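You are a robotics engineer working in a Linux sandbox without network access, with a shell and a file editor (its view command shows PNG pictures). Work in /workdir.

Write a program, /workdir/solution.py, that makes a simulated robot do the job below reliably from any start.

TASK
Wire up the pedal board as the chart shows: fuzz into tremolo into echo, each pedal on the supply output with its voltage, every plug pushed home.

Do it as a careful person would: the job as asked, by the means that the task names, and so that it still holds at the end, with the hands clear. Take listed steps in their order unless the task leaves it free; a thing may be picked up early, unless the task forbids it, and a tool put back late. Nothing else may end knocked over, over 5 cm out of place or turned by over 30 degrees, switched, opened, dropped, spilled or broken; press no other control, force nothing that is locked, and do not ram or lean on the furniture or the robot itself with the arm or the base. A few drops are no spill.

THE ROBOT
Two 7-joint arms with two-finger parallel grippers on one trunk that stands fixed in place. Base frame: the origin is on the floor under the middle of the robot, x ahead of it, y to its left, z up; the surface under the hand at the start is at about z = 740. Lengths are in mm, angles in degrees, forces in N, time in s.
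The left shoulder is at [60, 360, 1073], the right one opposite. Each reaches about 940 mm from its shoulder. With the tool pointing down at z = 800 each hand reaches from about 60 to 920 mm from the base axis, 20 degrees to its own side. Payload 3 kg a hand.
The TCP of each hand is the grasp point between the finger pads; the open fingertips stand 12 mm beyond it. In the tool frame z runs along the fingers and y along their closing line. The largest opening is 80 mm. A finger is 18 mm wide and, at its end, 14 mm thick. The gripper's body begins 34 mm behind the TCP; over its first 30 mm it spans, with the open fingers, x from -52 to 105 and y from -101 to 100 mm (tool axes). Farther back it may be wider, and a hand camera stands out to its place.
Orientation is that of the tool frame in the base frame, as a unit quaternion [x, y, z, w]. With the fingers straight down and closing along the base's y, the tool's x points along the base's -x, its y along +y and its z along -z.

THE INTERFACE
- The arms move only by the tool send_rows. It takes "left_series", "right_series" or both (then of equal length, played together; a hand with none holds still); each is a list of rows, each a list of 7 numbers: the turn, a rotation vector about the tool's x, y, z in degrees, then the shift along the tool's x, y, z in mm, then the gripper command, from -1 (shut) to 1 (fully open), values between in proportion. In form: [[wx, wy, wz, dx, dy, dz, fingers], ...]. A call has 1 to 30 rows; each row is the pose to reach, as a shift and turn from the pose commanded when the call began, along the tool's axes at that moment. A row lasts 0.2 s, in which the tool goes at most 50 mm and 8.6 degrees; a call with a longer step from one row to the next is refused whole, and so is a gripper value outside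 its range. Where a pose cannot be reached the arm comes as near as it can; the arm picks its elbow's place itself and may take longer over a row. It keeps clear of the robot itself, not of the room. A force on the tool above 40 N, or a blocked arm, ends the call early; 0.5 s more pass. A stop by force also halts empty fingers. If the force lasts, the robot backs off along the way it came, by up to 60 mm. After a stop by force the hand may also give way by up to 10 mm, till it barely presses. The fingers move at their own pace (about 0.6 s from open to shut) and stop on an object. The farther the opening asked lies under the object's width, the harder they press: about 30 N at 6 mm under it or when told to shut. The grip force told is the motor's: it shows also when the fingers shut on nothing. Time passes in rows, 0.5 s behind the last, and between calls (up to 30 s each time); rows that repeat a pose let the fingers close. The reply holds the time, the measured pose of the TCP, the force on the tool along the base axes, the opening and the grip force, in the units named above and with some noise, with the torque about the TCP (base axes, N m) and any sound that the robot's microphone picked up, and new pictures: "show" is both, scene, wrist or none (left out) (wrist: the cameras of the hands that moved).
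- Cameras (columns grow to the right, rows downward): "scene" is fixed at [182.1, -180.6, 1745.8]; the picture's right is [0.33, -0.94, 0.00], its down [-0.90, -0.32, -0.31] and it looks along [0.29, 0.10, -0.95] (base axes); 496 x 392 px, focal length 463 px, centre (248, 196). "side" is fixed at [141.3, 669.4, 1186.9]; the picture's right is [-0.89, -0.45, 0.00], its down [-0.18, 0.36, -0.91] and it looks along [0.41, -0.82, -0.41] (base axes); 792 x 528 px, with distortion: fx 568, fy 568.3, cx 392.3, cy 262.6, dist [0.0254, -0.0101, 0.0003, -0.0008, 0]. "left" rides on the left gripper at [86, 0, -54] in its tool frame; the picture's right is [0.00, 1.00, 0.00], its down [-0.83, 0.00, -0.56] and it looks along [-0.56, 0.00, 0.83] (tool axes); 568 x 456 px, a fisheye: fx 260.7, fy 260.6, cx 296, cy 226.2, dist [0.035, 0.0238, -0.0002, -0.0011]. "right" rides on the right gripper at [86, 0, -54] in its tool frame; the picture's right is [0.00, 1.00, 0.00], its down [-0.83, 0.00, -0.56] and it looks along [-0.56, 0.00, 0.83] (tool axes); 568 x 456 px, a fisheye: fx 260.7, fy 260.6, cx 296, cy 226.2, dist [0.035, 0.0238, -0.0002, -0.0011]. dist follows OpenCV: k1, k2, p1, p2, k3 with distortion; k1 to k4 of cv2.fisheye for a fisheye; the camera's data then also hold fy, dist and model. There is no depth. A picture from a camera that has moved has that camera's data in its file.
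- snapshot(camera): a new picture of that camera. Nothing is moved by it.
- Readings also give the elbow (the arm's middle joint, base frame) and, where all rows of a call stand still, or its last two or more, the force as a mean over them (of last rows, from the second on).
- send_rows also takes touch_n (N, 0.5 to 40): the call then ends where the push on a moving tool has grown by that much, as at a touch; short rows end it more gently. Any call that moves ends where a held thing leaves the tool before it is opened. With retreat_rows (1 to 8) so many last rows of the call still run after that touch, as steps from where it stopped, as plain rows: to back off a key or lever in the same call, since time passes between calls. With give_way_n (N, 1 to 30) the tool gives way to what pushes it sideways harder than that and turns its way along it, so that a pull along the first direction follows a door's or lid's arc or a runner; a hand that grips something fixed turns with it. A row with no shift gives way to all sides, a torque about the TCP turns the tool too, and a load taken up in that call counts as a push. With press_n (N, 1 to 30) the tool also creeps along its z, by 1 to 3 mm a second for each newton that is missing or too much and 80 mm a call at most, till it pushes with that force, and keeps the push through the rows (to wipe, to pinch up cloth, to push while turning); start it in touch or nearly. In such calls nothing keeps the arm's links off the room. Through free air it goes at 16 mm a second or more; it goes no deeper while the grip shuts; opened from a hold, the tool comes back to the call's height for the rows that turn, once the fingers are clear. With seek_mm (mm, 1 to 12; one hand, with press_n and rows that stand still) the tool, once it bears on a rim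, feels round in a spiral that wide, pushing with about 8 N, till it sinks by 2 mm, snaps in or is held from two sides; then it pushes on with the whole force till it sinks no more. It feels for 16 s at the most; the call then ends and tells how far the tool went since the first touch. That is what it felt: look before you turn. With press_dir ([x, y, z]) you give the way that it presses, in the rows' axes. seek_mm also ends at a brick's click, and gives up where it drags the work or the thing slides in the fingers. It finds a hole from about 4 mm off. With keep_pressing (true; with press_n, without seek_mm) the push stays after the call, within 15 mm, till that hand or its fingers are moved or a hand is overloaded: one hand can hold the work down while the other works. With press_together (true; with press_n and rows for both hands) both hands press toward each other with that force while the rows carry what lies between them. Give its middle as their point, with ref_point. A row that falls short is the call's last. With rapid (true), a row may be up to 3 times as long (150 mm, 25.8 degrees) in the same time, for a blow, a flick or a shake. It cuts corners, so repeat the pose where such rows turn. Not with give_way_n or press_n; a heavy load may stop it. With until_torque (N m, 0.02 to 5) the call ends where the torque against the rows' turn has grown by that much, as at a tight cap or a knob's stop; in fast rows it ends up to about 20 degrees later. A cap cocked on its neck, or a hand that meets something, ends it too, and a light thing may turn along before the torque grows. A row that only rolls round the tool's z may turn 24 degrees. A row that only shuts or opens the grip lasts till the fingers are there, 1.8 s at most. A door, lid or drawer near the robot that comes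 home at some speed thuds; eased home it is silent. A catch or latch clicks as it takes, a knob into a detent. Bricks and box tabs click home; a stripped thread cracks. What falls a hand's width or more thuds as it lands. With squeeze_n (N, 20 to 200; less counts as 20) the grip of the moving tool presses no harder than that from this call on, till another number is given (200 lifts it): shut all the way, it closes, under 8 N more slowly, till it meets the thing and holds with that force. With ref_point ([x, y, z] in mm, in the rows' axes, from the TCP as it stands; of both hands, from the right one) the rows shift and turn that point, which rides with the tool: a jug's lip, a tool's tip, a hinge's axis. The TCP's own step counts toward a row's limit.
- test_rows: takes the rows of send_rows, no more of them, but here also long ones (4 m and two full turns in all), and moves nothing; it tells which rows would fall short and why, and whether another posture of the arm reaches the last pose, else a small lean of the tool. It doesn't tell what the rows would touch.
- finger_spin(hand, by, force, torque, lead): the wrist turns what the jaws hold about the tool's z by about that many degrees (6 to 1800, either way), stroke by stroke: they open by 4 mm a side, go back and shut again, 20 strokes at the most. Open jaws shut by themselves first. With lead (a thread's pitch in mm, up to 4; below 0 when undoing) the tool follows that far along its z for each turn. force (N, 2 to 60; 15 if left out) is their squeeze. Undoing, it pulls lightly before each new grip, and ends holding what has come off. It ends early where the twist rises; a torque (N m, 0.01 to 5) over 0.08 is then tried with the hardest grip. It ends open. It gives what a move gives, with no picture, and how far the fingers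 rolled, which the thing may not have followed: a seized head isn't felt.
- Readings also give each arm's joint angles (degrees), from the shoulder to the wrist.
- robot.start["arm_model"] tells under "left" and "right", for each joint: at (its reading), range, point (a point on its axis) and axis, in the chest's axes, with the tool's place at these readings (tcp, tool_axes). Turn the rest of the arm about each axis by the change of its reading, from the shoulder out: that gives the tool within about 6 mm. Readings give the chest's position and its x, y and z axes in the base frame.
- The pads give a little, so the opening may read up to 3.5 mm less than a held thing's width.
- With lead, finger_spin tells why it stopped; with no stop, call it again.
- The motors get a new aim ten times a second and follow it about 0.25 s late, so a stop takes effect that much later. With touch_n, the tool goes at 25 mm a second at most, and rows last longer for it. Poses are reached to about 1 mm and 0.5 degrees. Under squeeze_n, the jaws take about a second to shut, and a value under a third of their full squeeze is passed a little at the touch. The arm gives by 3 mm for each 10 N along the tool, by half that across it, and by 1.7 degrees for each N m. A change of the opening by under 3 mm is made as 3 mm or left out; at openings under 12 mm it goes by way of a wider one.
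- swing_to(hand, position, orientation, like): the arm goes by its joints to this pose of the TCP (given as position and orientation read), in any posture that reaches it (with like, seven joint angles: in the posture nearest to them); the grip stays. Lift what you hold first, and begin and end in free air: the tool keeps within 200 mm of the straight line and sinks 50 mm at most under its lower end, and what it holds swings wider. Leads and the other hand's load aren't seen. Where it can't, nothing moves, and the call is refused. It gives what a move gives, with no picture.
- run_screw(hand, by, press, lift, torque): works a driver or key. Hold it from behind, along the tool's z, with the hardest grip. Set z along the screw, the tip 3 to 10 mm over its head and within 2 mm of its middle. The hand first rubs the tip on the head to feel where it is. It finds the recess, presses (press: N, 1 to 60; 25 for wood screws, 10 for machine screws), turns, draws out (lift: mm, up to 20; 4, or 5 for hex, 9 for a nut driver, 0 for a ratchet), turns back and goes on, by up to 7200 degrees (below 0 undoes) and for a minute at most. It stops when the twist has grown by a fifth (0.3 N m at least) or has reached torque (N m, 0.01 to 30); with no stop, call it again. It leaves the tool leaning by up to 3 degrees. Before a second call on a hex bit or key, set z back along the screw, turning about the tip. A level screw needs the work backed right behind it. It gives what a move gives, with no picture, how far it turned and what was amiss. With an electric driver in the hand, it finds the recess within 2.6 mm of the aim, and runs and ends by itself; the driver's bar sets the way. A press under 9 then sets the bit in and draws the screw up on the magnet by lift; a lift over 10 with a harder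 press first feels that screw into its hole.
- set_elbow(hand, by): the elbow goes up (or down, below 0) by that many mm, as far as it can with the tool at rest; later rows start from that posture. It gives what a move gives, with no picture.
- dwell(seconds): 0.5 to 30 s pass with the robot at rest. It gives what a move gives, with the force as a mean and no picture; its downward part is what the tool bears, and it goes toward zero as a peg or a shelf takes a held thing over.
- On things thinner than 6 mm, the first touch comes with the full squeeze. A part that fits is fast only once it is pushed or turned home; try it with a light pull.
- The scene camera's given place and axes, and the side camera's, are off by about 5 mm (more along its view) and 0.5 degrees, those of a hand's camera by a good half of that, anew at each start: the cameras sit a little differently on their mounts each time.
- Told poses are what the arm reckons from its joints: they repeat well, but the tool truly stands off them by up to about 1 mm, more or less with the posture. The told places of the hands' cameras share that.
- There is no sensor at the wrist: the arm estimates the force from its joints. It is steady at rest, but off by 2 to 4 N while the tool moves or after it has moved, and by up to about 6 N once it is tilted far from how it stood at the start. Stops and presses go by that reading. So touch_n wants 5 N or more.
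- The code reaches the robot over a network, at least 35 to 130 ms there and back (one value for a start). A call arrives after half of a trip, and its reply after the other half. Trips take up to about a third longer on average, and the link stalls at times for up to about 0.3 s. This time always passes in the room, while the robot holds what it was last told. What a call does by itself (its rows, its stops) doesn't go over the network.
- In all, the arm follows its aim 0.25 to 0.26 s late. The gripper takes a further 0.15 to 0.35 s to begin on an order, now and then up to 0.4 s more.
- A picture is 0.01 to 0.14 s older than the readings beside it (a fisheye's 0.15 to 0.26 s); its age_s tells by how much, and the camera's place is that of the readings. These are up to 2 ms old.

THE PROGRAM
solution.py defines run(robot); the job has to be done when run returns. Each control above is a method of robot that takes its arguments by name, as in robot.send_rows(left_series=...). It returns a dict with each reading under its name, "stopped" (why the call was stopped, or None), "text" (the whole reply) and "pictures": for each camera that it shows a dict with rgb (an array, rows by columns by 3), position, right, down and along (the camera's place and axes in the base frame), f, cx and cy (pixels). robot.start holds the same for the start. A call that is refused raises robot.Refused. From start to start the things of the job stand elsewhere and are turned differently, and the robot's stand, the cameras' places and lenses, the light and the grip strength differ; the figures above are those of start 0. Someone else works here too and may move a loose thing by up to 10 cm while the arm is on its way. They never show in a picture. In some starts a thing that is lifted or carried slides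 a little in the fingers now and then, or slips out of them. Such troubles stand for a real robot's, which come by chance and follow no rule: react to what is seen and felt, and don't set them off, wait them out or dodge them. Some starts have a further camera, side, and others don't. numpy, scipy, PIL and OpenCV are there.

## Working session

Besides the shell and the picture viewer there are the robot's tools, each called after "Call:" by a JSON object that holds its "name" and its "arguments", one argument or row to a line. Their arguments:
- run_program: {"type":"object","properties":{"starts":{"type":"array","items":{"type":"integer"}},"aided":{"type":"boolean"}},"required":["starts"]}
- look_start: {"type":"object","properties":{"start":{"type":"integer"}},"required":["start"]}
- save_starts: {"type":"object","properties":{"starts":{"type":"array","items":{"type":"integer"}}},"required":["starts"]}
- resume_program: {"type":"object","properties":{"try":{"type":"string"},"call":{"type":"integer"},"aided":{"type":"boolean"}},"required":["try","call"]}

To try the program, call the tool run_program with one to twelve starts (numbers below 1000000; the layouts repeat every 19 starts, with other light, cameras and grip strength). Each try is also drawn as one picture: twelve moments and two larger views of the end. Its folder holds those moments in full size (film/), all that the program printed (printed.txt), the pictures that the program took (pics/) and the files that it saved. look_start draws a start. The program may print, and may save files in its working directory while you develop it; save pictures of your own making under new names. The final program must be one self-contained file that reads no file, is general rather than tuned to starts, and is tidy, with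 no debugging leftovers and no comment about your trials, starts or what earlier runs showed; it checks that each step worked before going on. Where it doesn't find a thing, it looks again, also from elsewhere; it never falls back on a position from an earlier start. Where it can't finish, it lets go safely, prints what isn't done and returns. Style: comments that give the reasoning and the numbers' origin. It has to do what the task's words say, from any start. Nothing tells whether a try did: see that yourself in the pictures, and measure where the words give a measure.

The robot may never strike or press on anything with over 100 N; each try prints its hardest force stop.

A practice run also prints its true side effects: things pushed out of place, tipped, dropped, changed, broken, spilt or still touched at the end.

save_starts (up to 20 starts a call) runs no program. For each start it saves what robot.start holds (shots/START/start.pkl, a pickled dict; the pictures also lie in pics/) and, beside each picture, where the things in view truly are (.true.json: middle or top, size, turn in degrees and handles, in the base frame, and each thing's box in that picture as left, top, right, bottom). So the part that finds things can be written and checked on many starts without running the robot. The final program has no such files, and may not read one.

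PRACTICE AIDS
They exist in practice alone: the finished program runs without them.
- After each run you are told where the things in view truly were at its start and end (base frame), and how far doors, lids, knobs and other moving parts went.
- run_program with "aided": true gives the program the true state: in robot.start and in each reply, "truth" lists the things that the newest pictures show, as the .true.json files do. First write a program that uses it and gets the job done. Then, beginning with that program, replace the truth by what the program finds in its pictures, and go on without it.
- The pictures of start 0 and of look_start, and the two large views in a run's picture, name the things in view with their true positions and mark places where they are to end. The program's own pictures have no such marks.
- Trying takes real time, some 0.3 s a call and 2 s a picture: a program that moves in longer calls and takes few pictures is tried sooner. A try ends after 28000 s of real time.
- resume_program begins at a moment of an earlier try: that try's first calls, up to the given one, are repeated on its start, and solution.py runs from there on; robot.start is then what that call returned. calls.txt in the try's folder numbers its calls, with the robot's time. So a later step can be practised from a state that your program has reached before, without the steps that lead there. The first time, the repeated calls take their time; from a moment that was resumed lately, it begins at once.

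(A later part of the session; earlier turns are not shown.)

```bash
cd /workdir; ls; cmp solution.py final_032.py && echo same; wc -l dev/p*.py; cat dev/p4_job.py
```

```text
__pycache__
dev
dev_012
dev_018
dev_022
dev_023
dev_030
final_032.py
pics
runs
shots
solution.py
start0
tab.py
view
same
   497 dev/p1_base.py
   301 dev/p2_see.py
   315 dev/p3_plan.py
   686 dev/p4_job.py
  1799 total


# ---------------------------------------------------------------------------------------------
# The job
# ---------------------------------------------------------------------------------------------
# What the chart shows, each lead with its right-hand jack first, and what it costs to make it
# before the others. The short patch lead is best made first, as it hangs clear of the rest.
CONNECTIONS = [(PATCH, ("tremolo IN", "fuzz OUT"), 0.0), (POWER, ("tremolo 18 V", "supply 18 V"), 8.0),
               (POWER, ("fuzz 9 V", "supply 9 V"), 9.0), (POWER, ("echo 12 V", "supply 12 V"), 10.0),
               (PATCH, ("tremolo OUT", "echo IN"), 12.0)]
KINDS = {jack: kind for kind, jacks, _ in CONNECTIONS for jack in jacks}
PAIRS = {jack: jacks for _, jacks, _ in CONNECTIONS for jack in jacks}

# Poses of the hand for looking: a, b, height, heading from the board's, lean.
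CALIBRATION_POSES = [(-90, 0, 130, 0, 10), (-70, 110, 110, 0, 0), (-90, 130, 120, -35, 10), (-120, 0, 105, 0, 25),
                     (-40, 0, 150, 0, -10), (-70, -110, 110, 0, 0), (-90, -130, 120, 35, 10)]
BOARD_POSES = [(-100, 0, 125, 0, 10), (-70, 70, 115, 0, 5), (-70, -70, 115, 0, 5)]
# At a lean of -25 the camera looks about straight down, with the hand out of its way.
SURVEY_POSES = [(-60, 170, 190, 0, -25), (-60, -110, 190, 0, -25), (-60, -400, 190, 0, -25)]
FURTHER_POSES = [(60, -400, 190, 0, -25), (-40, -620, 190, 0, -25),
                 (-130, -250, 150, 0, -20), (-130, 30, 150, 0, -20), (-30, 300, 150, 0, -15)]
CARRY = 112.0       # height of the TCP with a plug
HOME_GAP = 0.9      # a plug on its seat is seen with a gap of 0 to 0.7 mm
PUSHES = 8          # the most for one plug that has jammed


class Job:
    def __init__(self, robot):
        readings = dict(robot.start)
        self.arms = [Arm(robot, readings, side) for side in ("left", "right")]
        self.arm = self.arms[0]     # the one that is out over the table; the other is parked
        self.board = self.table = self.scene = None
        self.leads = [Lead(kind, [None, None]) for kind, _, _ in CONNECTIONS]
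        self.plugged = set()        # jacks with a plug in them
        self.latched = set()        # those that were heard to snap, with no pop from any since
        self.doubts = {}            # jacks whose plug may not be home, with the pushes left for it
        self.checked = False        # whether all plugs were looked at since the last one went in
        self.lying = []             # the leads' loose plugs that the last survey saw
        self.obstacles = []         # those, and whatever else looked much like a plug
        self.tried = []             # the moves made since a plug last went in
        self.robot = robot  #D

    def use(self, arm):
        if arm is not self.arm:
            self.arm.park()
            self.arm = arm

    def by_readiness(self):
        return sorted(self.arms, key=lambda arm: arm is not self.arm)

    # ---- Looking ----------------------------------------------------------------------------
    def look(self, a, b, height, turn, lean, arms=None):
        """A picture from a pose in board coordinates, or from as near to it as an arm gets."""
        position, heading = self.board.point(a, b, height), self.board.heading + turn
        for shift in (0.0, -25.0, 25.0, -50.0, 50.0, -100.0, 100.0, -150.0):
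            for arm in arms or self.by_readiness():
                nearer = position + shift * unit(heading_of(position - arm.shoulder))
                if arm.reaches(nearer, heading, lean):
                    self.use(arm)
                    return arm.look(nearer, heading, lean)
        raise Trouble("no arm reaches a place to look from")

    def refit(self, view):
        """Bring the board's pose up to date, and give the jacks whose rings were seen."""
        rough = Board(np.r_[self.board.origin[:2], self.arm.table_z], self.board.heading)
        board, _, (seen,) = fit_board([view.picture], rough, self.arm.mount)
        if seen:
            self.board = board
        self.note()  #D
        return seen

    def find_board(self):
        """From high up by the pedals' colours, then from near by the rings of the jacks."""
        self.robot.tag = 'overview'  #D
        for x in (430.0, 370.0, 500.0):
            rough = board_by_colour([self.arm.look(np.array([x, self.arm.sign * y, TABLE_Z + 260.0]), 0.0)
                                     for y in (140.0, 0.0, -140.0)])
            if rough is not None:
                self.board = rough
                view = self.look(*CALIBRATION_POSES[0], arms=[self.arm])
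                self.board = board_by_rings(view, rough)
                dbg('  found', rough.origin, rough.heading, self.board.origin, round(self.board.heading, 1), len(find_rings(view, self.board, 9.0)))
                if len(find_rings(view, self.board, 9.0)) >= 0.4 * (len(JACKS) - len(self.plugged)):
                    return
        raise Trouble("the pedal board is not to be seen")

    def calibrate(self, arm):
        """The told camera pose is some 3 mm off, a jack's hole 7 mm wide. The rings, seen from
        several sides, tell how the camera sits. They must still be free for that."""
        self.robot.tag = 'cal'  #D
        views = [self.look(*pose, arms=[arm]) for pose in CALIBRATION_POSES]
        board, mount, seen = fit_board([view.picture for view in views], self.board, arm.mount, calibrate=True)
        if min(map(len, seen)) < 5 or len(set.union(*seen)) < len(JACKS) - 2:
            raise Trouble("the jacks are not where the board was")
        self.board, arm.mount, arm.table_z = board, mount, board.origin[2]
        self.note(); dbg(arm.side, 'calibrated', board.origin, round(board.heading, 1), np.round(mount, 2) * 10, list(map(len, seen)))  #D

    def check_board(self):
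        """Make sure that the board is where it was, and find it again if it is not."""
        free = set(JACKS) - self.plugged
        for again in (False, True):
            if again:
                dbg('  BOARD LOST')
                self.find_board()
            self.robot.tag = 'board'  #D
            seen = set()
            for pose in BOARD_POSES:
                view = self.look(*pose)
                seen |= self.refit(view)
                # A board that is shifted by one jack would still show some rings in place.
                if len(seen & free) >= (0.4 if again else 0.65) * len(free):
                    for jack in seen & self.plugged:
                        self.check_plug(jack)
                    return view
                dbg('  board: few rings', len(seen), 'of', len(free))
        raise Trouble("too few of the jacks are to be seen")

    def check_plug(self, jack):
        """A jack shows its ring if its plug is out, but also if that is only partly in."""
        plug, gap = self.inspect(jack)
        if plug is None and gap is None:
            self.came_out(jack)
        else:
            self.judge(jack, gap)

    def judge(self, jack, gap):
        """Note the gap that `inspect` found. A plug snaps some 3 mm before its seat, and a tug at its
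        cord can draw it back that far; one that is hidden from view is pushed to make sure."""
        if gap is not None and gap < HOME_GAP:
            self.doubts.pop(jack, None)
        else:
            self.doubts.setdefault(jack, 3 if gap is None or jack in self.latched else PUSHES)

    def came_out(self, jack):
        """Take note that a jack has lost its plug."""
        dbg('  CAME OUT', jack)
        self.plugged.discard(jack)
        self.latched.discard(jack)
        self.doubts.pop(jack, None)
        lead = next(lead for lead in self.leads if jack in lead.jacks)
        lead.ends.append(Plug(lead.kind, self.board.point(-40.0, JACKS[jack][0]), self.board.heading))
        if len(lead.ends) == 2:
            lead.jacks = ()

    def survey(self, thorough):
        """Map the table anew and find the leads' loose plugs in the map."""
        self.arm.opening = 80.0
        views = [self.check_board()]
        self.robot.tag = 'survey'  #D
        for poses in (SURVEY_POSES, FURTHER_POSES):
            for pose in poses:
                views.append(self.look(*pose))
                self.note()  #D
            self.table = self.table or find_table(views[1:], self.board)
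            self.scene = Scene()
            for view in views:
                self.scene.add(view, self.board, self.plugged, self.table)
            found = {kind: self.scene.plugs(kind, self.board.origin[2]) for kind in (PATCH, POWER)}
            loose = [lead.kind for lead in self.leads for _ in lead.ends]
            sure = [kind for kind in found for plug in found[kind] if plug.score > 0.7]
            if not thorough and all(sure.count(kind) >= loose.count(kind) for kind in found):
                break
        self.lying = []
        for kind in found:
            leads = [lead for lead in self.leads if lead.kind is kind and lead.ends]
            if any(None in lead.ends for lead in leads):    # pairs made with a plug missing may be wrong
                for lead in leads:
                    lead.ends = lead.ends if lead.jacks else [None, None]
            if leads:
                shares, unsure = identify(leads, found[kind], self.scene, self.board, self.plugged)
                for lead, share in zip(leads, shares):
                    lead.ends = [plug or end for plug, end in zip(share, lead.ends)]
                    lead.unsure = len(leads) > 1 and (lead.unsure or unsure)
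                    self.lying += [plug for plug in share if plug]
        self.obstacles = [plug for kind in found for plug in found[kind] if plug in self.lying or plug.score > 0.65]
        self.report(found)  #D

    def look_closely(self, lead, plug, move):
        """The plug as seen from just above, right before the hand comes down."""
        self.use(move.arm)
        arm = self.arm
        above = np.r_[move.position[:2], arm.table_z + HOVER]
        arm.travel(above, move.heading, move.lean)
        arm.raise_elbow()
        self.robot.tag = 'close'  #D
        view = arm.look(above, move.heading, move.lean)
        self.scene.add(view, self.board, self.plugged, self.table)
        self.note()  #D
        near = [other for other in self.scene.plugs(plug.kind, arm.table_z, least=0.35)
                if other.distance(plug) < 10.0 and abs(wrapped(other.heading - plug.heading)) < 30.0]
        if not near:
            raise Trouble(f"the {plug.kind.name} plug is no longer where it lay")
        # Seen at a slant, the rim of the handle's front stands out beyond the shoulder.
        sight = near[0].shoulder - view.position
        overhang = plug.kind.radius * abs(sight @ unit(near[0].heading) / sight[2])
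        seen = replace(near[0], shoulder=near[0].point(-overhang))
        self.obstacles.remove(plug)
        lead.ends[lead.ends.index(plug)] = seen
        return seen

    # ---- Choosing ---------------------------------------------------------------------------
    def burial(self, lead, jacks):
        """The cost of hanging a lead's cord over other leads' loose plugs. It may come to lie
        anywhere between its jacks, as far out as its length goes. Near the board it hangs in the
        air and bars the hand."""
        spans = [JACKS[jack][0] for jack in jacks]
        tails, cost = self.board.point(-PLUG_TAIL, spans), 0.0
        for plug in (end for other in self.leads if other is not lead for end in other.ends if end):
            middle = plug.point(GRIP_AT)
            a, b, _ = self.board.coordinates(middle)
            if (min(spans) - 50.0 < b < max(spans) + 50.0
                    and np.linalg.norm(middle - tails, axis=1).sum() < lead.kind.cord_lengths[0] + 40.0):
                cost += lead.kind.cord_radius * (8.0 if a > -120.0 else 2.5)
        return cost

    def connection(self, lead):
        """The two jacks that a lead is best put to, and the cost of that. None if it has to wait:
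        only one lead of a kind is half done at a time, so that its plug can be told from the rest."""
        if lead.jacks:
            return -2.0, lead.jacks
        if any(other.kind is lead.kind and other.jacks and other.ends for other in self.leads):
            return np.inf, ()
        return min((cost + self.burial(lead, jacks), jacks) for kind, jacks, cost in CONNECTIONS
                   if kind is lead.kind and not self.plugged & set(jacks))

    def reluctance(self, lead, plug, jack):
        """What speaks against taking this plug to this jack now, on the scale of a move's cost."""
        cost = 10.0 * any(other.kind is lead.kind and None in other.ends for other in self.leads)
        if lead.jacks:
            return cost
        mate, first = lead.ends[1 - lead.ends.index(plug)] or plug, jack == PAIRS[jack][0]
        # A mate that lies close to the board goes first, before its own cord can shut it in.
        (own, a), (_, b), _ = self.board.coordinates([plug.point(GRIP_AT), mate.point(GRIP_AT)])
        cost += 12.0 * (a > max(own, -85.0) and abs(b) < PLATE[3] + 40.0)
        cost += 6.0 * (a > -105.0 and abs(b - JACKS[jack][0]) < 75.0)
        # Of two plugs far apart, the farther one would be carried across the other.
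        own, other = np.linalg.norm([plug.shoulder, mate.shoulder] - self.board.jack(jack), axis=1)
        cost += max(own - other - 50.0, 0.0) / 50.0
        # The bend of a folded lead takes along any light plug that lies in it.
        for other in self.lying:
            offset = other.point(GRIP_AT) - (plug.shoulder + mate.shoulder) / 2
            in_bend = -260.0 < offset @ unit(plug.heading) < 0.0 and abs(offset @ unit(plug.heading + 90.0)) < 45.0
            cost += 5.0 * (in_bend and other.kind is lead.kind is POWER and other not in lead.ends)
        # The leads nearest the board go first, as a lead is dragged over those between. The cord
        # stays uncrossed if the right one of its plugs goes to the right jack, and goes first.
        a, b, _ = self.board.coordinates((plug.shoulder + mate.shoulder) / 2)
        is_right = (mate.shoulder - plug.shoulder) @ unit(plug.heading + 90.0) >= 0.0
        return (cost + (max(-a, 0.0) + 3.0 * max(abs(b) - PLATE[3], 0.0)) / 20.0
                + 1.5 * (is_right != first) + 2.0 * (not first))

    def choose(self):
        """The planner for the easiest of all loose plugs, and its move."""
        options = [(cost + self.reluctance(lead, plug, jack), lead, plug, jack)
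                   for lead in self.leads if lead.ends for cost, jacks in [self.connection(lead)]
                   for plug in lead.ends if plug in self.lying for jack in jacks if jack not in self.plugged]
        least, best = np.inf, None
        for bias, *option in sorted(options, key=lambda option: option[0]):
< truncated lines 280-427 >
...n the fingers, and the hand then finds the
        # hole too high or too low. Each push levels it some more; a power plug mostly droops.
        risen = arm.position[2] - home[2]
        tipped = np.clip(np.degrees(np.arctan2(risen, kind.pin - depth - GRIP_AT)), -7.0, 10.0)
        pitches = tipped * np.array([0.5, 1.0, 1.4]) if abs(risen) > 1.3 else np.arange(3) * 5.0 * (kind is POWER)
        if depth >= 1.0 and self.push_home(jack, kind.pin - depth, snaps, pitches):
            return True, risen
        # Without a snap, only a pin that is well inside holds the plug up till the next push.
        short, *aside = np.subtract(self.board.coordinates(home), self.board.coordinates(arm.position))
        inside = -2.0 < short < kind.pin - 8.0 and np.hypot(*aside) < 3.5
        dbg('      no snap', round(short, 1), np.round(aside, 1), inside)
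        if inside or arm.move(before - 8.0 * way, pace=5.0, touch_n=14.0)["stopped"]:
            self.doubts[jack] = PUSHES
            return True, risen
        self.board = Board(self.board.origin + max(-short, 0.0) * way, heading)     # it has slid at least so far
        return False, risen

    def push_home(self, jack, gap, snaps, pitches=(0.0, 0.0, 0.0)):
        """Push the held plug past the jack's spring; True if it has snapped since the count
        `snaps`. A pin that is a degree askew binds, and the board slides at 13 to 20 N. So the
        pushes stay light, while the plug is pitched up and wiggled about the jack's mouth."""
        arm, way, mouth = self.arm, unit(self.board.heading), self.board.jack(jack)
        start, heading, lean = arm.position, arm.heading, arm.lean
        phases = np.radians(np.arange(60.0, 721.0, 60.0))
        for force, pitch in zip((13.0, 14.5, 16.0), pitches):
            if (arm.position - start) @ way > gap + 1.5:    # only a sliding board lets it go so far
                break
            leans = np.interp(phases, [0.0, 2 * np.pi], [arm.lean, lean + pitch]) + 1.5 * np.sin(phases)
            turns = [*map(tool_axes, heading + np.cos(phases), leans)] + [tool_axes(heading, lean + pitch)] * 2
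            arm.rows([(mouth + turn @ arm.axes.T @ (arm.position - mouth), turn) for turn in turns],
                     press_n=force, press_dir=(arm.axes.T @ way).tolist())
            dbg('      push', force, round((arm.position - start) @ way - gap, 1), 'F', arm.reading("wrist_force"), arm.snaps - snaps, 'pitch', round(pitch, 1), self.inhand(None))
            if arm.snaps > snaps or jack in self.latched:
                break
        if arm.snaps == snaps and self.doubts.get(jack, 0) > 1:
            arm.move(arm.position + 4.0 * way, rest=2)      # harder, but too short to shift the board far
            dbg('      stroke', round((arm.position - start) @ way - gap, 1), 'F', arm.reading("wrist_force"), arm.snaps - snaps)
        # The arm gives by 1.5 mm for each 10 N: it draws back by that much, so as to let go unloaded.
        arm.move(arm.position - 0.15 * np.clip(-arm.reading("wrist_force") @ way, 0.0, 24.0) * way, rest=1)
        if arm.snaps > snaps:
            self.latched.add(jack)
        return arm.snaps > snaps

    def release(self, jack):
        self.arm.fingers(2 * KINDS[jack].radius + 7.0)
        self.arm.rise()

    def inspect(self, jack):
        """From right above: the plug in a jack and its gap to home. Each is None if it is not seen."""
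        self.robot.tag = 'in'  #D
        kind, b, plug = KINDS[jack], JACKS[jack][0], None
        for aside in (0.0, 40.0):       # a cord that lies across may spoil one view
            view = self.look(5.0, b - np.sign(b) * aside, 110.0, 0.0, -20.0)
            plug = plug or plug_in_jack(view, self.board, jack, kind)
            gap = small_gap(view, self.board, jack, kind)
            self.note(); dbg('    INSPECT', jack, gap, plug and round(SEAT - self.board.coordinates(plug.shoulder)[0], 1), self.seated(jack))  #D
            if gap is not None:
                return plug, gap
        gap = SEAT - self.board.coordinates(plug.shoulder)[0] if plug else 0.0     # to 1 or 2 mm only
        return plug, gap if gap > 3.0 else None

    def take_in_jack(self, jack, arms):
        """Shut the fingers on the plug in a jack. Gives its gap to home, or None if it is gone."""
        self.check_board()
        if jack not in self.plugged:
            return None
        kind = KINDS[jack]
        plug, gap = self.inspect(jack)
        gap = 4.0 if gap is None else gap       # if cords hide it: halfway between loose and home
        plug = plug or Plug(kind, self.board.point(SEAT - gap, JACKS[jack][0], JACK_HEIGHT), self.board.heading)
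        position = plug.point(GRIP_AT) + 7.0 * UP
        arm, lean = next(((arm, lean) for lean in (0.0, 10.0) for arm in arms
                          if arm.reaches(position, plug.heading, lean)), (arms[0], 0.0))
        self.use(arm)
        arm.opening = 2 * kind.radius + 8.0
        if self.lower(position, plug.heading, lean) > 3.0:
            raise Trouble("the fingers came down on something")
        # A side load would bind the pin in the jack, so the hand gives way as the fingers shut.
        arm.fingers(0.0, rows=10, give_way_n=1.0)
        dbg('    again', jack, arm.reading('opening'), self.inhand(plug), arm.reading('wrist_force'))
        if arm.holding():
            return gap
        self.release(jack)
        self.came_out(jack)
        return None

    def push_again(self, jack):
        """A plug that was held askew jams in its jack. Let go, it has lined up with the hole, so
        take it anew and push."""
        self.doubts[jack] -= 1
        gap = self.take_in_jack(jack, self.by_readiness())
        if gap is not None:
            self.push_home(jack, gap, self.arm.snaps)
            self.release(jack)
            _, gap = self.inspect(jack)
            # Where cords hide the gap, the snap and this further push have to do.
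            self.judge(jack, 0.0 if gap is None and jack in self.latched else gap)

    def tethered(self, lead, move):
        """Whether the plug in the hand belongs to a half-done lead. It is drawn slowly away from
        that lead's jack, till the cord pulls or would have had to. Another lead's plug is left
        out there, and the one that lies nearest to the jack becomes the next guess."""
        (jack,), arm, (shortest, longest) = self.plugged.intersection(lead.jacks), self.arm, lead.kind.cord_lengths
        anchor = self.board.point(-PLUG_TAIL, JACKS[jack][0], CARRY)
        heading = heading_of(self.table.point(120.0, self.table.coordinates(anchor)[1] - longest - 70.0) - anchor)
        # The lean puts the plug in line with a cord that is taut down to the jack.
        self.carry(anchor + (shortest - 60.0) * unit(heading), heading, move.lean + 9.0)
        pulled = arm.move(anchor + (longest + 80.0) * unit(heading), pace=2.5, touch_n=7.0)["stopped"]
        dbg('    TRIAL', bool(pulled), round(np.linalg.norm(arm.position - anchor)), arm.reading('wrist_force'), arm.reading('opening'))
        if not arm.holding():
            raise Trouble("the plug slipped out of the fingers")
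        if pulled:
            arm.move(arm.position - 60.0 * unit(heading), pace=10.0)
            return True
        guesses = [(other, index, np.linalg.norm(end.shoulder - anchor) if end else np.inf) for other in self.leads
                   if other.kind is lead.kind and other is not lead for index, end in enumerate(other.ends)]
        other, index, _ = min(guesses, key=lambda guess: guess[2])
        lead.ends, other.ends[index], lead.setbacks = [other.ends[index]], self.leave(lead.kind), 0
        return False

    def leave(self, kind):
        """Put the plug in the hand down right here."""
        arm = self.arm
        laid = Plug(kind, np.r_[arm.position[:2], arm.table_z] - GRIP_AT * unit(arm.heading), arm.heading)
        self.tried.clear()
        self.let_go()
        return laid

    def haul_out(self, lead):
        """Free a plug that is buried under other cords: take its lead out of the jack again, and
        draw it away to the free table at the right till the buried end follows."""
        (jack,), arm = self.plugged.intersection(lead.jacks), self.arms[1]
        self.tried.clear()
        dbg('  HAUL', jack)
        if self.take_in_jack(jack, [arm]) is None:
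            return
        # A plug comes out at 6 to 10 N.
        if arm.move(arm.position - (lead.kind.pin + 8.0) * unit(self.board.heading), pace=2.0, touch_n=14.0)["stopped"]:
            self.release(jack)
            self.doubts[jack] = PUSHES
            return
        self.came_out(jack)
        arm.popped = False
        _, start, _ = self.table.coordinates(arm.position)
        # A cord's length past the last jack and its hanging cord.
        end = self.table.coordinates(self.board.origin)[1] - PLATE[3] - 90.0 - lead.kind.cord_lengths[0]
        for along, turn in ((start - 60.0, -45.0), (end, -90.0)):
            self.carry(self.table.point(120.0, along, CARRY), self.table.heading + turn, 0.0)
        laid = self.leave(lead.kind)
        behind = laid.point(-2 * PLUG_TAIL - lead.kind.cord_lengths[0])
        lead.ends = [laid, Plug(lead.kind, behind, laid.heading + 180.0)]

    def step(self, thorough):
        """Look at the table, and make one move with one plug."""
        self.survey(thorough)
        try:
            planner, move = self.choose()
        except Trouble:
            for lead in self.leads:
                lead.setbacks += 3
            raise
        lead, jack = planner.lead, planner.jack
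        lead.setbacks += 1 + (move.cost > 5.0)
        try:
            plug = self.look_closely(lead, planner.plug, move)
            planner = Planner(self, lead, plug, jack, planner.lane)
            planned = planner.best([self.arm])
            if planned is None:
                raise Trouble("the hand can't get at the plug")
            move = planned
        finally:
            self.tried.append(move)
        index = lead.ends.index(plug)
        dbg('  MOVE', round(self.arm.readings['clock']), self.arm.side, move.purpose, plug.kind.name, self.ab(plug), '->', jack, 'cost', round(move.cost, 1), 'along', move.along, 'slant', round(wrapped(move.heading - plug.heading)), 'lean', move.lean, 'open', round(move.opening), move.push if move.push is not None else '')
        if move.push is not None:
            lead.ends[index] = self.sweep(plug, move) if move.purpose == SWEEP else self.drag(plug, move)
            return
        above_axis = self.grasp(plug, move)
        ready = move.purpose == PLUG_IN and above_axis is not None
        if ready and lead.on_trial:
            if not self.tethered(lead, move):
                return
            lead.unsure = False
            ready = planner.inserts(move.arm, move.lean)
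        if ready and self.plug_in(plug, move, jack, above_axis):
            self.plugged.add(jack)
            self.checked = False
            lead.jacks, lead.setbacks = PAIRS[jack], 0
            del lead.ends[index]
            self.tried.clear()
            self.release(jack)
        else:
            lead.ends[index] = self.lay_aside(planner, move)

    def check_all(self):
        """Look at every plug once more, as a later cord may have tugged at it."""
        self.arm.opening = 80.0
        self.check_board()
        for arm in self.arms:
            if arm.popped:
                self.latched.clear()
            arm.popped = False
        for jack in sorted(self.plugged, key=lambda jack: JACKS[jack][0]):
            self.judge(jack, self.inspect(jack)[1])
        self.checked = True

    def let_go(self):
        """Put down whatever the hand holds, if it can where it came from. Then rise gently, and so
        high that a loop of cord slips off the fingers before it can drag the board along."""
        arm = self.arm
        if arm.holding():
            if self.tried:
                if self.board.coordinates(arm.position)[0] > -60.0 and arm.position[2] > arm.table_z + 25.0:
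                    arm.move(arm.position - 40.0 * unit(self.board.heading), pace=5.0, touch_n=8.0)
                with contextlib.suppress(Trouble):
                    move = self.tried[-1]
                    arm.travel(np.r_[move.position[:2], arm.table_z + HOVER], move.heading, move.lean, pace=22.0)
            arm.move(skimming(arm.position, arm.heading, arm.lean, arm.table_z + 2.0), pace=10.0, touch_n=7.0)
            arm.fingers(arm.reading("opening") + 9.0)
        if arm.position[2] < arm.table_z + 150.0:
            arm.move(np.r_[arm.position[:2], arm.table_z + 280.0], touch_n=8.0)

    def prepare(self):
        self.arms[1].park()
        for attempts_left in (2, 1, 0):
            try:
                self.find_board()
                for arm in self.by_readiness():
                    self.calibrate(arm)
                return
            except Trouble as trouble:
                dbg('  TROUBLE', trouble)
                if not attempts_left:
                    raise

    def work(self):
        """Go on till all is done, or till a long run of steps has brought no further plug in."""
        thorough, most, idle, reason = True, 0, 0, "no plug would go in"
        while idle < 30:
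            to_push = [jack for jack, pushes in self.doubts.items() if pushes]
            stuck = [lead for lead in self.leads if lead.jacks and lead.ends and lead.setbacks >= 6]
            try:
                if any(arm.popped for arm in self.arms):
                    self.check_all()
                elif to_push:
                    self.push_again(to_push[0])
                elif stuck:
                    stuck[0].setbacks = 0
                    self.haul_out(stuck[0])
                elif any(lead.ends for lead in self.leads):
                    self.step(thorough)
                    thorough = False
                elif not self.checked:
                    self.check_all()
                else:
                    return
            except Trouble as trouble:
                dbg('  TROUBLE', trouble)
                self.let_go()
                thorough, reason = True, str(trouble)
            idle = 0 if len(self.plugged) > most else idle + 1
            most = max(most, len(self.plugged))
        raise Trouble(reason)

    def run(self):
        try:
            self.prepare()
            self.work()
        except Trouble as trouble:
            print(f"Giving up: {trouble}.")
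        with contextlib.suppress(Trouble):
            self.let_go()
            self.arm.park()
        undone = [f"{one} to {other}" for _, (one, other), _ in CONNECTIONS if not self.plugged >= {one, other}]
        undone += [f"the plug in {jack} may not be home" for jack in self.doubts]
        print("Not done: " + "; ".join(undone) if undone else "All five leads are plugged in and home.")
        self.final()  #D


def run(robot):
    robot = Logged(robot)  #D
    Job(robot).run()
```

```bash
cd /workdir; sed -n 225,382p dev/p4_job.py
```

```text
    def reluctance(self, lead, plug, jack):
        """What speaks against taking this plug to this jack now, on the scale of a move's cost."""
        cost = 10.0 * any(other.kind is lead.kind and None in other.ends for other in self.leads)
        if lead.jacks:
            return cost
        mate, first = lead.ends[1 - lead.ends.index(plug)] or plug, jack == PAIRS[jack][0]
        # A mate that lies close to the board goes first, before its own cord can shut it in.
        (own, a), (_, b), _ = self.board.coordinates([plug.point(GRIP_AT), mate.point(GRIP_AT)])
        cost += 12.0 * (a > max(own, -85.0) and abs(b) < PLATE[3] + 40.0)
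        cost += 6.0 * (a > -105.0 and abs(b - JACKS[jack][0]) < 75.0)
        # Of two plugs far apart, the farther one would be carried across the other.
        own, other = np.linalg.norm([plug.shoulder, mate.shoulder] - self.board.jack(jack), axis=1)
        cost += max(own - other - 50.0, 0.0) / 50.0
        # The bend of a folded lead takes along any light plug that lies in it.
        for other in self.lying:
            offset = other.point(GRIP_AT) - (plug.shoulder + mate.shoulder) / 2
            in_bend = -260.0 < offset @ unit(plug.heading) < 0.0 and abs(offset @ unit(plug.heading + 90.0)) < 45.0
            cost += 5.0 * (in_bend and other.kind is lead.kind is POWER and other not in lead.ends)
        # The leads nearest the board go first, as a lead is dragged over those between. The cord
        # stays uncrossed if the right one of its plugs goes to the right jack, and goes first.
        a, b, _ = self.board.coordinates((plug.shoulder + mate.shoulder) / 2)
        is_right = (mate.shoulder - plug.shoulder) @ unit(plug.heading + 90.0) >= 0.0
        return (cost + (max(-a, 0.0) + 3.0 * max(abs(b) - PLATE[3], 0.0)) / 20.0
                + 1.5 * (is_right != first) + 2.0 * (not first))

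    def choose(self):
        """The planner for the easiest of all loose plugs, and its move."""
        options = [(cost + self.reluctance(lead, plug, jack), lead, plug, jack)
                   for lead in self.leads if lead.ends for cost, jacks in [self.connection(lead)]
                   for plug in lead.ends if plug in self.lying for jack in jacks if jack not in self.plugged]
        least, best = np.inf, None
        for bias, *option in sorted(options, key=lambda option: option[0]):
            planner = Planner(self, *option)
            move = planner.best(self.arms) if bias < least else None
            if move: dbg('    option', planner.plug.kind.name, self.ab(planner.plug), planner.jack, round(bias, 1), move.purpose, round(move.cost, 1))  #D
            if move and bias + move.cost < least:
                least, best = bias + move.cost, (planner, move)
        if best is None:
            raise Trouble("no loose plug is in sight and within reach")
        return self.making_room(*best) or best

    def making_room(self, planner, move):
        """If a sweep would push one plug into another, the planner and the move that take the
        other out of its lane first."""
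        if move.purpose != SWEEP:
            return None
        plug = planner.plug
        along, ahead = lattice((-PLUG_TAIL, plug.kind.pin), (0.0, np.linalg.norm(move.push) + 20.0), step=8.0).T
        lane = plug.point(along) + ahead[:, None] * unit(heading_of(move.push))
        for lead in self.leads:
            for other in lead.ends:
                if other is not plug and other in self.lying and other.covers(lane, 4.0).any():
                    clearing = Planner(self, lead, other, planner.jack, lane)
                    if move := clearing.best(self.arms):
                        dbg('    making room')
                        return clearing, move
        return None

    # ---- Acting -----------------------------------------------------------------------------
    def lower(self, position, heading, lean):
        """Come down from above, feeling for anything in the way. Gives how far short it ends."""
        arm = self.arm
        arm.travel(np.r_[position[:2], arm.table_z + HOVER], heading, lean, pace=25.0)
        if not arm.move(position + 12.0 * UP, pace=15.0, touch_n=10.0)["stopped"]:
            if arm.move(position, pace=2.0, touch_n=7.0)["stopped"]:
                arm.move(arm.position + UP)
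        return arm.position[2] - position[2]

    def sweep(self, plug, move):
        arm = self.arm
        arm.fingers(0.0)
        if self.lower(move.position, move.heading, move.lean) > 5.5:
            raise Trouble("the fingers came down on something")
        start = arm.position
        arm.move(start + move.push, pace=5.0, touch_n=12.0)
        swept = replace(plug, shoulder=plug.shoulder + (arm.position - start) * [1.0, 1.0, 0.0])
        arm.move(arm.position - 5.0 * unit(heading_of(move.push)) + 5.0 * UP)
        arm.rise()
        return swept

    def drag(self, plug, move):
        arm = self.arm
        arm.opening = move.opening
        if self.lower(move.position, move.heading, move.lean) > 5.5:
            raise Trouble("the fingers came down on something")
        arm.fingers(0.0)
        dbg('    pinch', arm.position[2] - move.position[2], arm.reading('opening'), arm.reading('wrist_force'))
        lift = JACK_HEIGHT * UP     # over the cords that hang from the jacks
        arm.move(arm.position + lift, pace=5.0, touch_n=8.0)
        arm.move(arm.position + move.push, pace=5.0, touch_n=8.0)
        dbg('    dragged', arm.reading('opening'), arm.reading('wrist_force'))
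        arm.move(np.r_[arm.position[:2], move.position[2] + 10.0], pace=8.0)
        arm.fingers(move.opening)
        way = heading_of(plug.point(-PLUG_TAIL) - arm.position)
        drawn = Plug(plug.kind, np.r_[arm.position[:2], plug.shoulder[2]] - move.along * unit(way), way)
        arm.rise()
        return drawn

    def grasp(self, plug, move):
        """Take the plug. Gives the TCP's height above its axis if it is held square and alone."""
        arm = self.arm
        arm.opening = move.opening
        short = self.lower(move.position, move.heading, move.lean)
        if short > 5.5:
            raise Trouble("the fingers came down on something")
        arm.fingers(0.0)
        width = arm.reading("opening")
        dbg('    grasp short', round(short, 1), 'width', width, 'force', arm.reading('wrist_force'), self.inhand(plug))
        if width < 2.0:
            raise Trouble(f"the fingers missed the {plug.kind.name} plug")
        # The pads give by about 1.4 mm on a handle.
        return arm.position[2] - plug.shoulder[2] if abs(width + 1.4 - 2 * plug.kind.radius) < 1.2 else None

    def carry(self, position, heading, lean):
        self.arm.rise(CARRY)
        if self.arm.holding():
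            self.arm.travel(position, heading, lean, pace=22.0)
        if not self.arm.holding():
            raise Trouble("the plug slipped out of the fingers")

    def lay_aside(self, planner, move):
        arm = self.arm
        position, heading, laid = planner.resting_place(move)
        dbg('    lay at', self.ab(laid))
        self.carry(np.r_[position[:2], arm.table_z + HOVER], heading, move.lean)
        # If more than the plug is in the grip, a short fall lets the cords draw them apart.
        bunch = arm.reading("opening") > 2 * laid.kind.radius
        self.lower(position + (20.0 if bunch else 1.0) * UP, heading, move.lean)
        arm.fingers(max(arm.reading("opening"), 2 * laid.kind.radius) + 8.0)
        arm.rise()
        return laid

    def plug_in(self, plug, move, jack, above_axis):
        """Carry the plug to its jack and push it in. False if it is still outside."""
        # The cord is drawn along well before the board, and the plug comes to the jack from there.
        waypoint = self.board.point(-150.0, JACKS[jack][0], CARRY)
        if self.arm.reaches(waypoint, self.board.heading, move.lean):
            self.carry(waypoint, self.board.heading, move.lean)
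        if not self.sights(jack, move.lean):
            return False
        ahead = plug.kind.pin - move.along + above_axis * np.tan(np.radians(move.lean))
        tip, axes = np.array([ahead, 0.0, -above_axis - 0.5]), tool_axes(0.0, move.lean)
        inside, risen = self.insert(jack, tip @ axes, move.lean)
        if inside or plug.kind is PATCH or not 1.3 < risen < 5.0:
            return inside
        # A stiff cord can stand a light plug on its nose by 20 degrees, which puts its pin a mere
        # 2 mm lower. So it is offered once more, from a hand that leans to make up for that.
        lean = min(move.lean + 10.0 + 2.0 * risen, 22.0)
        dbg('    RETRY leaning', round(lean, 1))
        return self.sights(jack, move.lean) and self.insert(jack, (tip - risen * UP) @ axes, lean)[0]

    def sights(self, jack, lean):
        """Whether the jack is seen, with the plug in the hand. The hand hides what is straight before
        it, so it looks from the side. If a cord hides the jack's own ring, two others tell as well."""
        self.robot.tag = 'jack'  #D
        b, seen = JACKS[jack][0], set()
        for side in (-np.sign(b), np.sign(b)):
```

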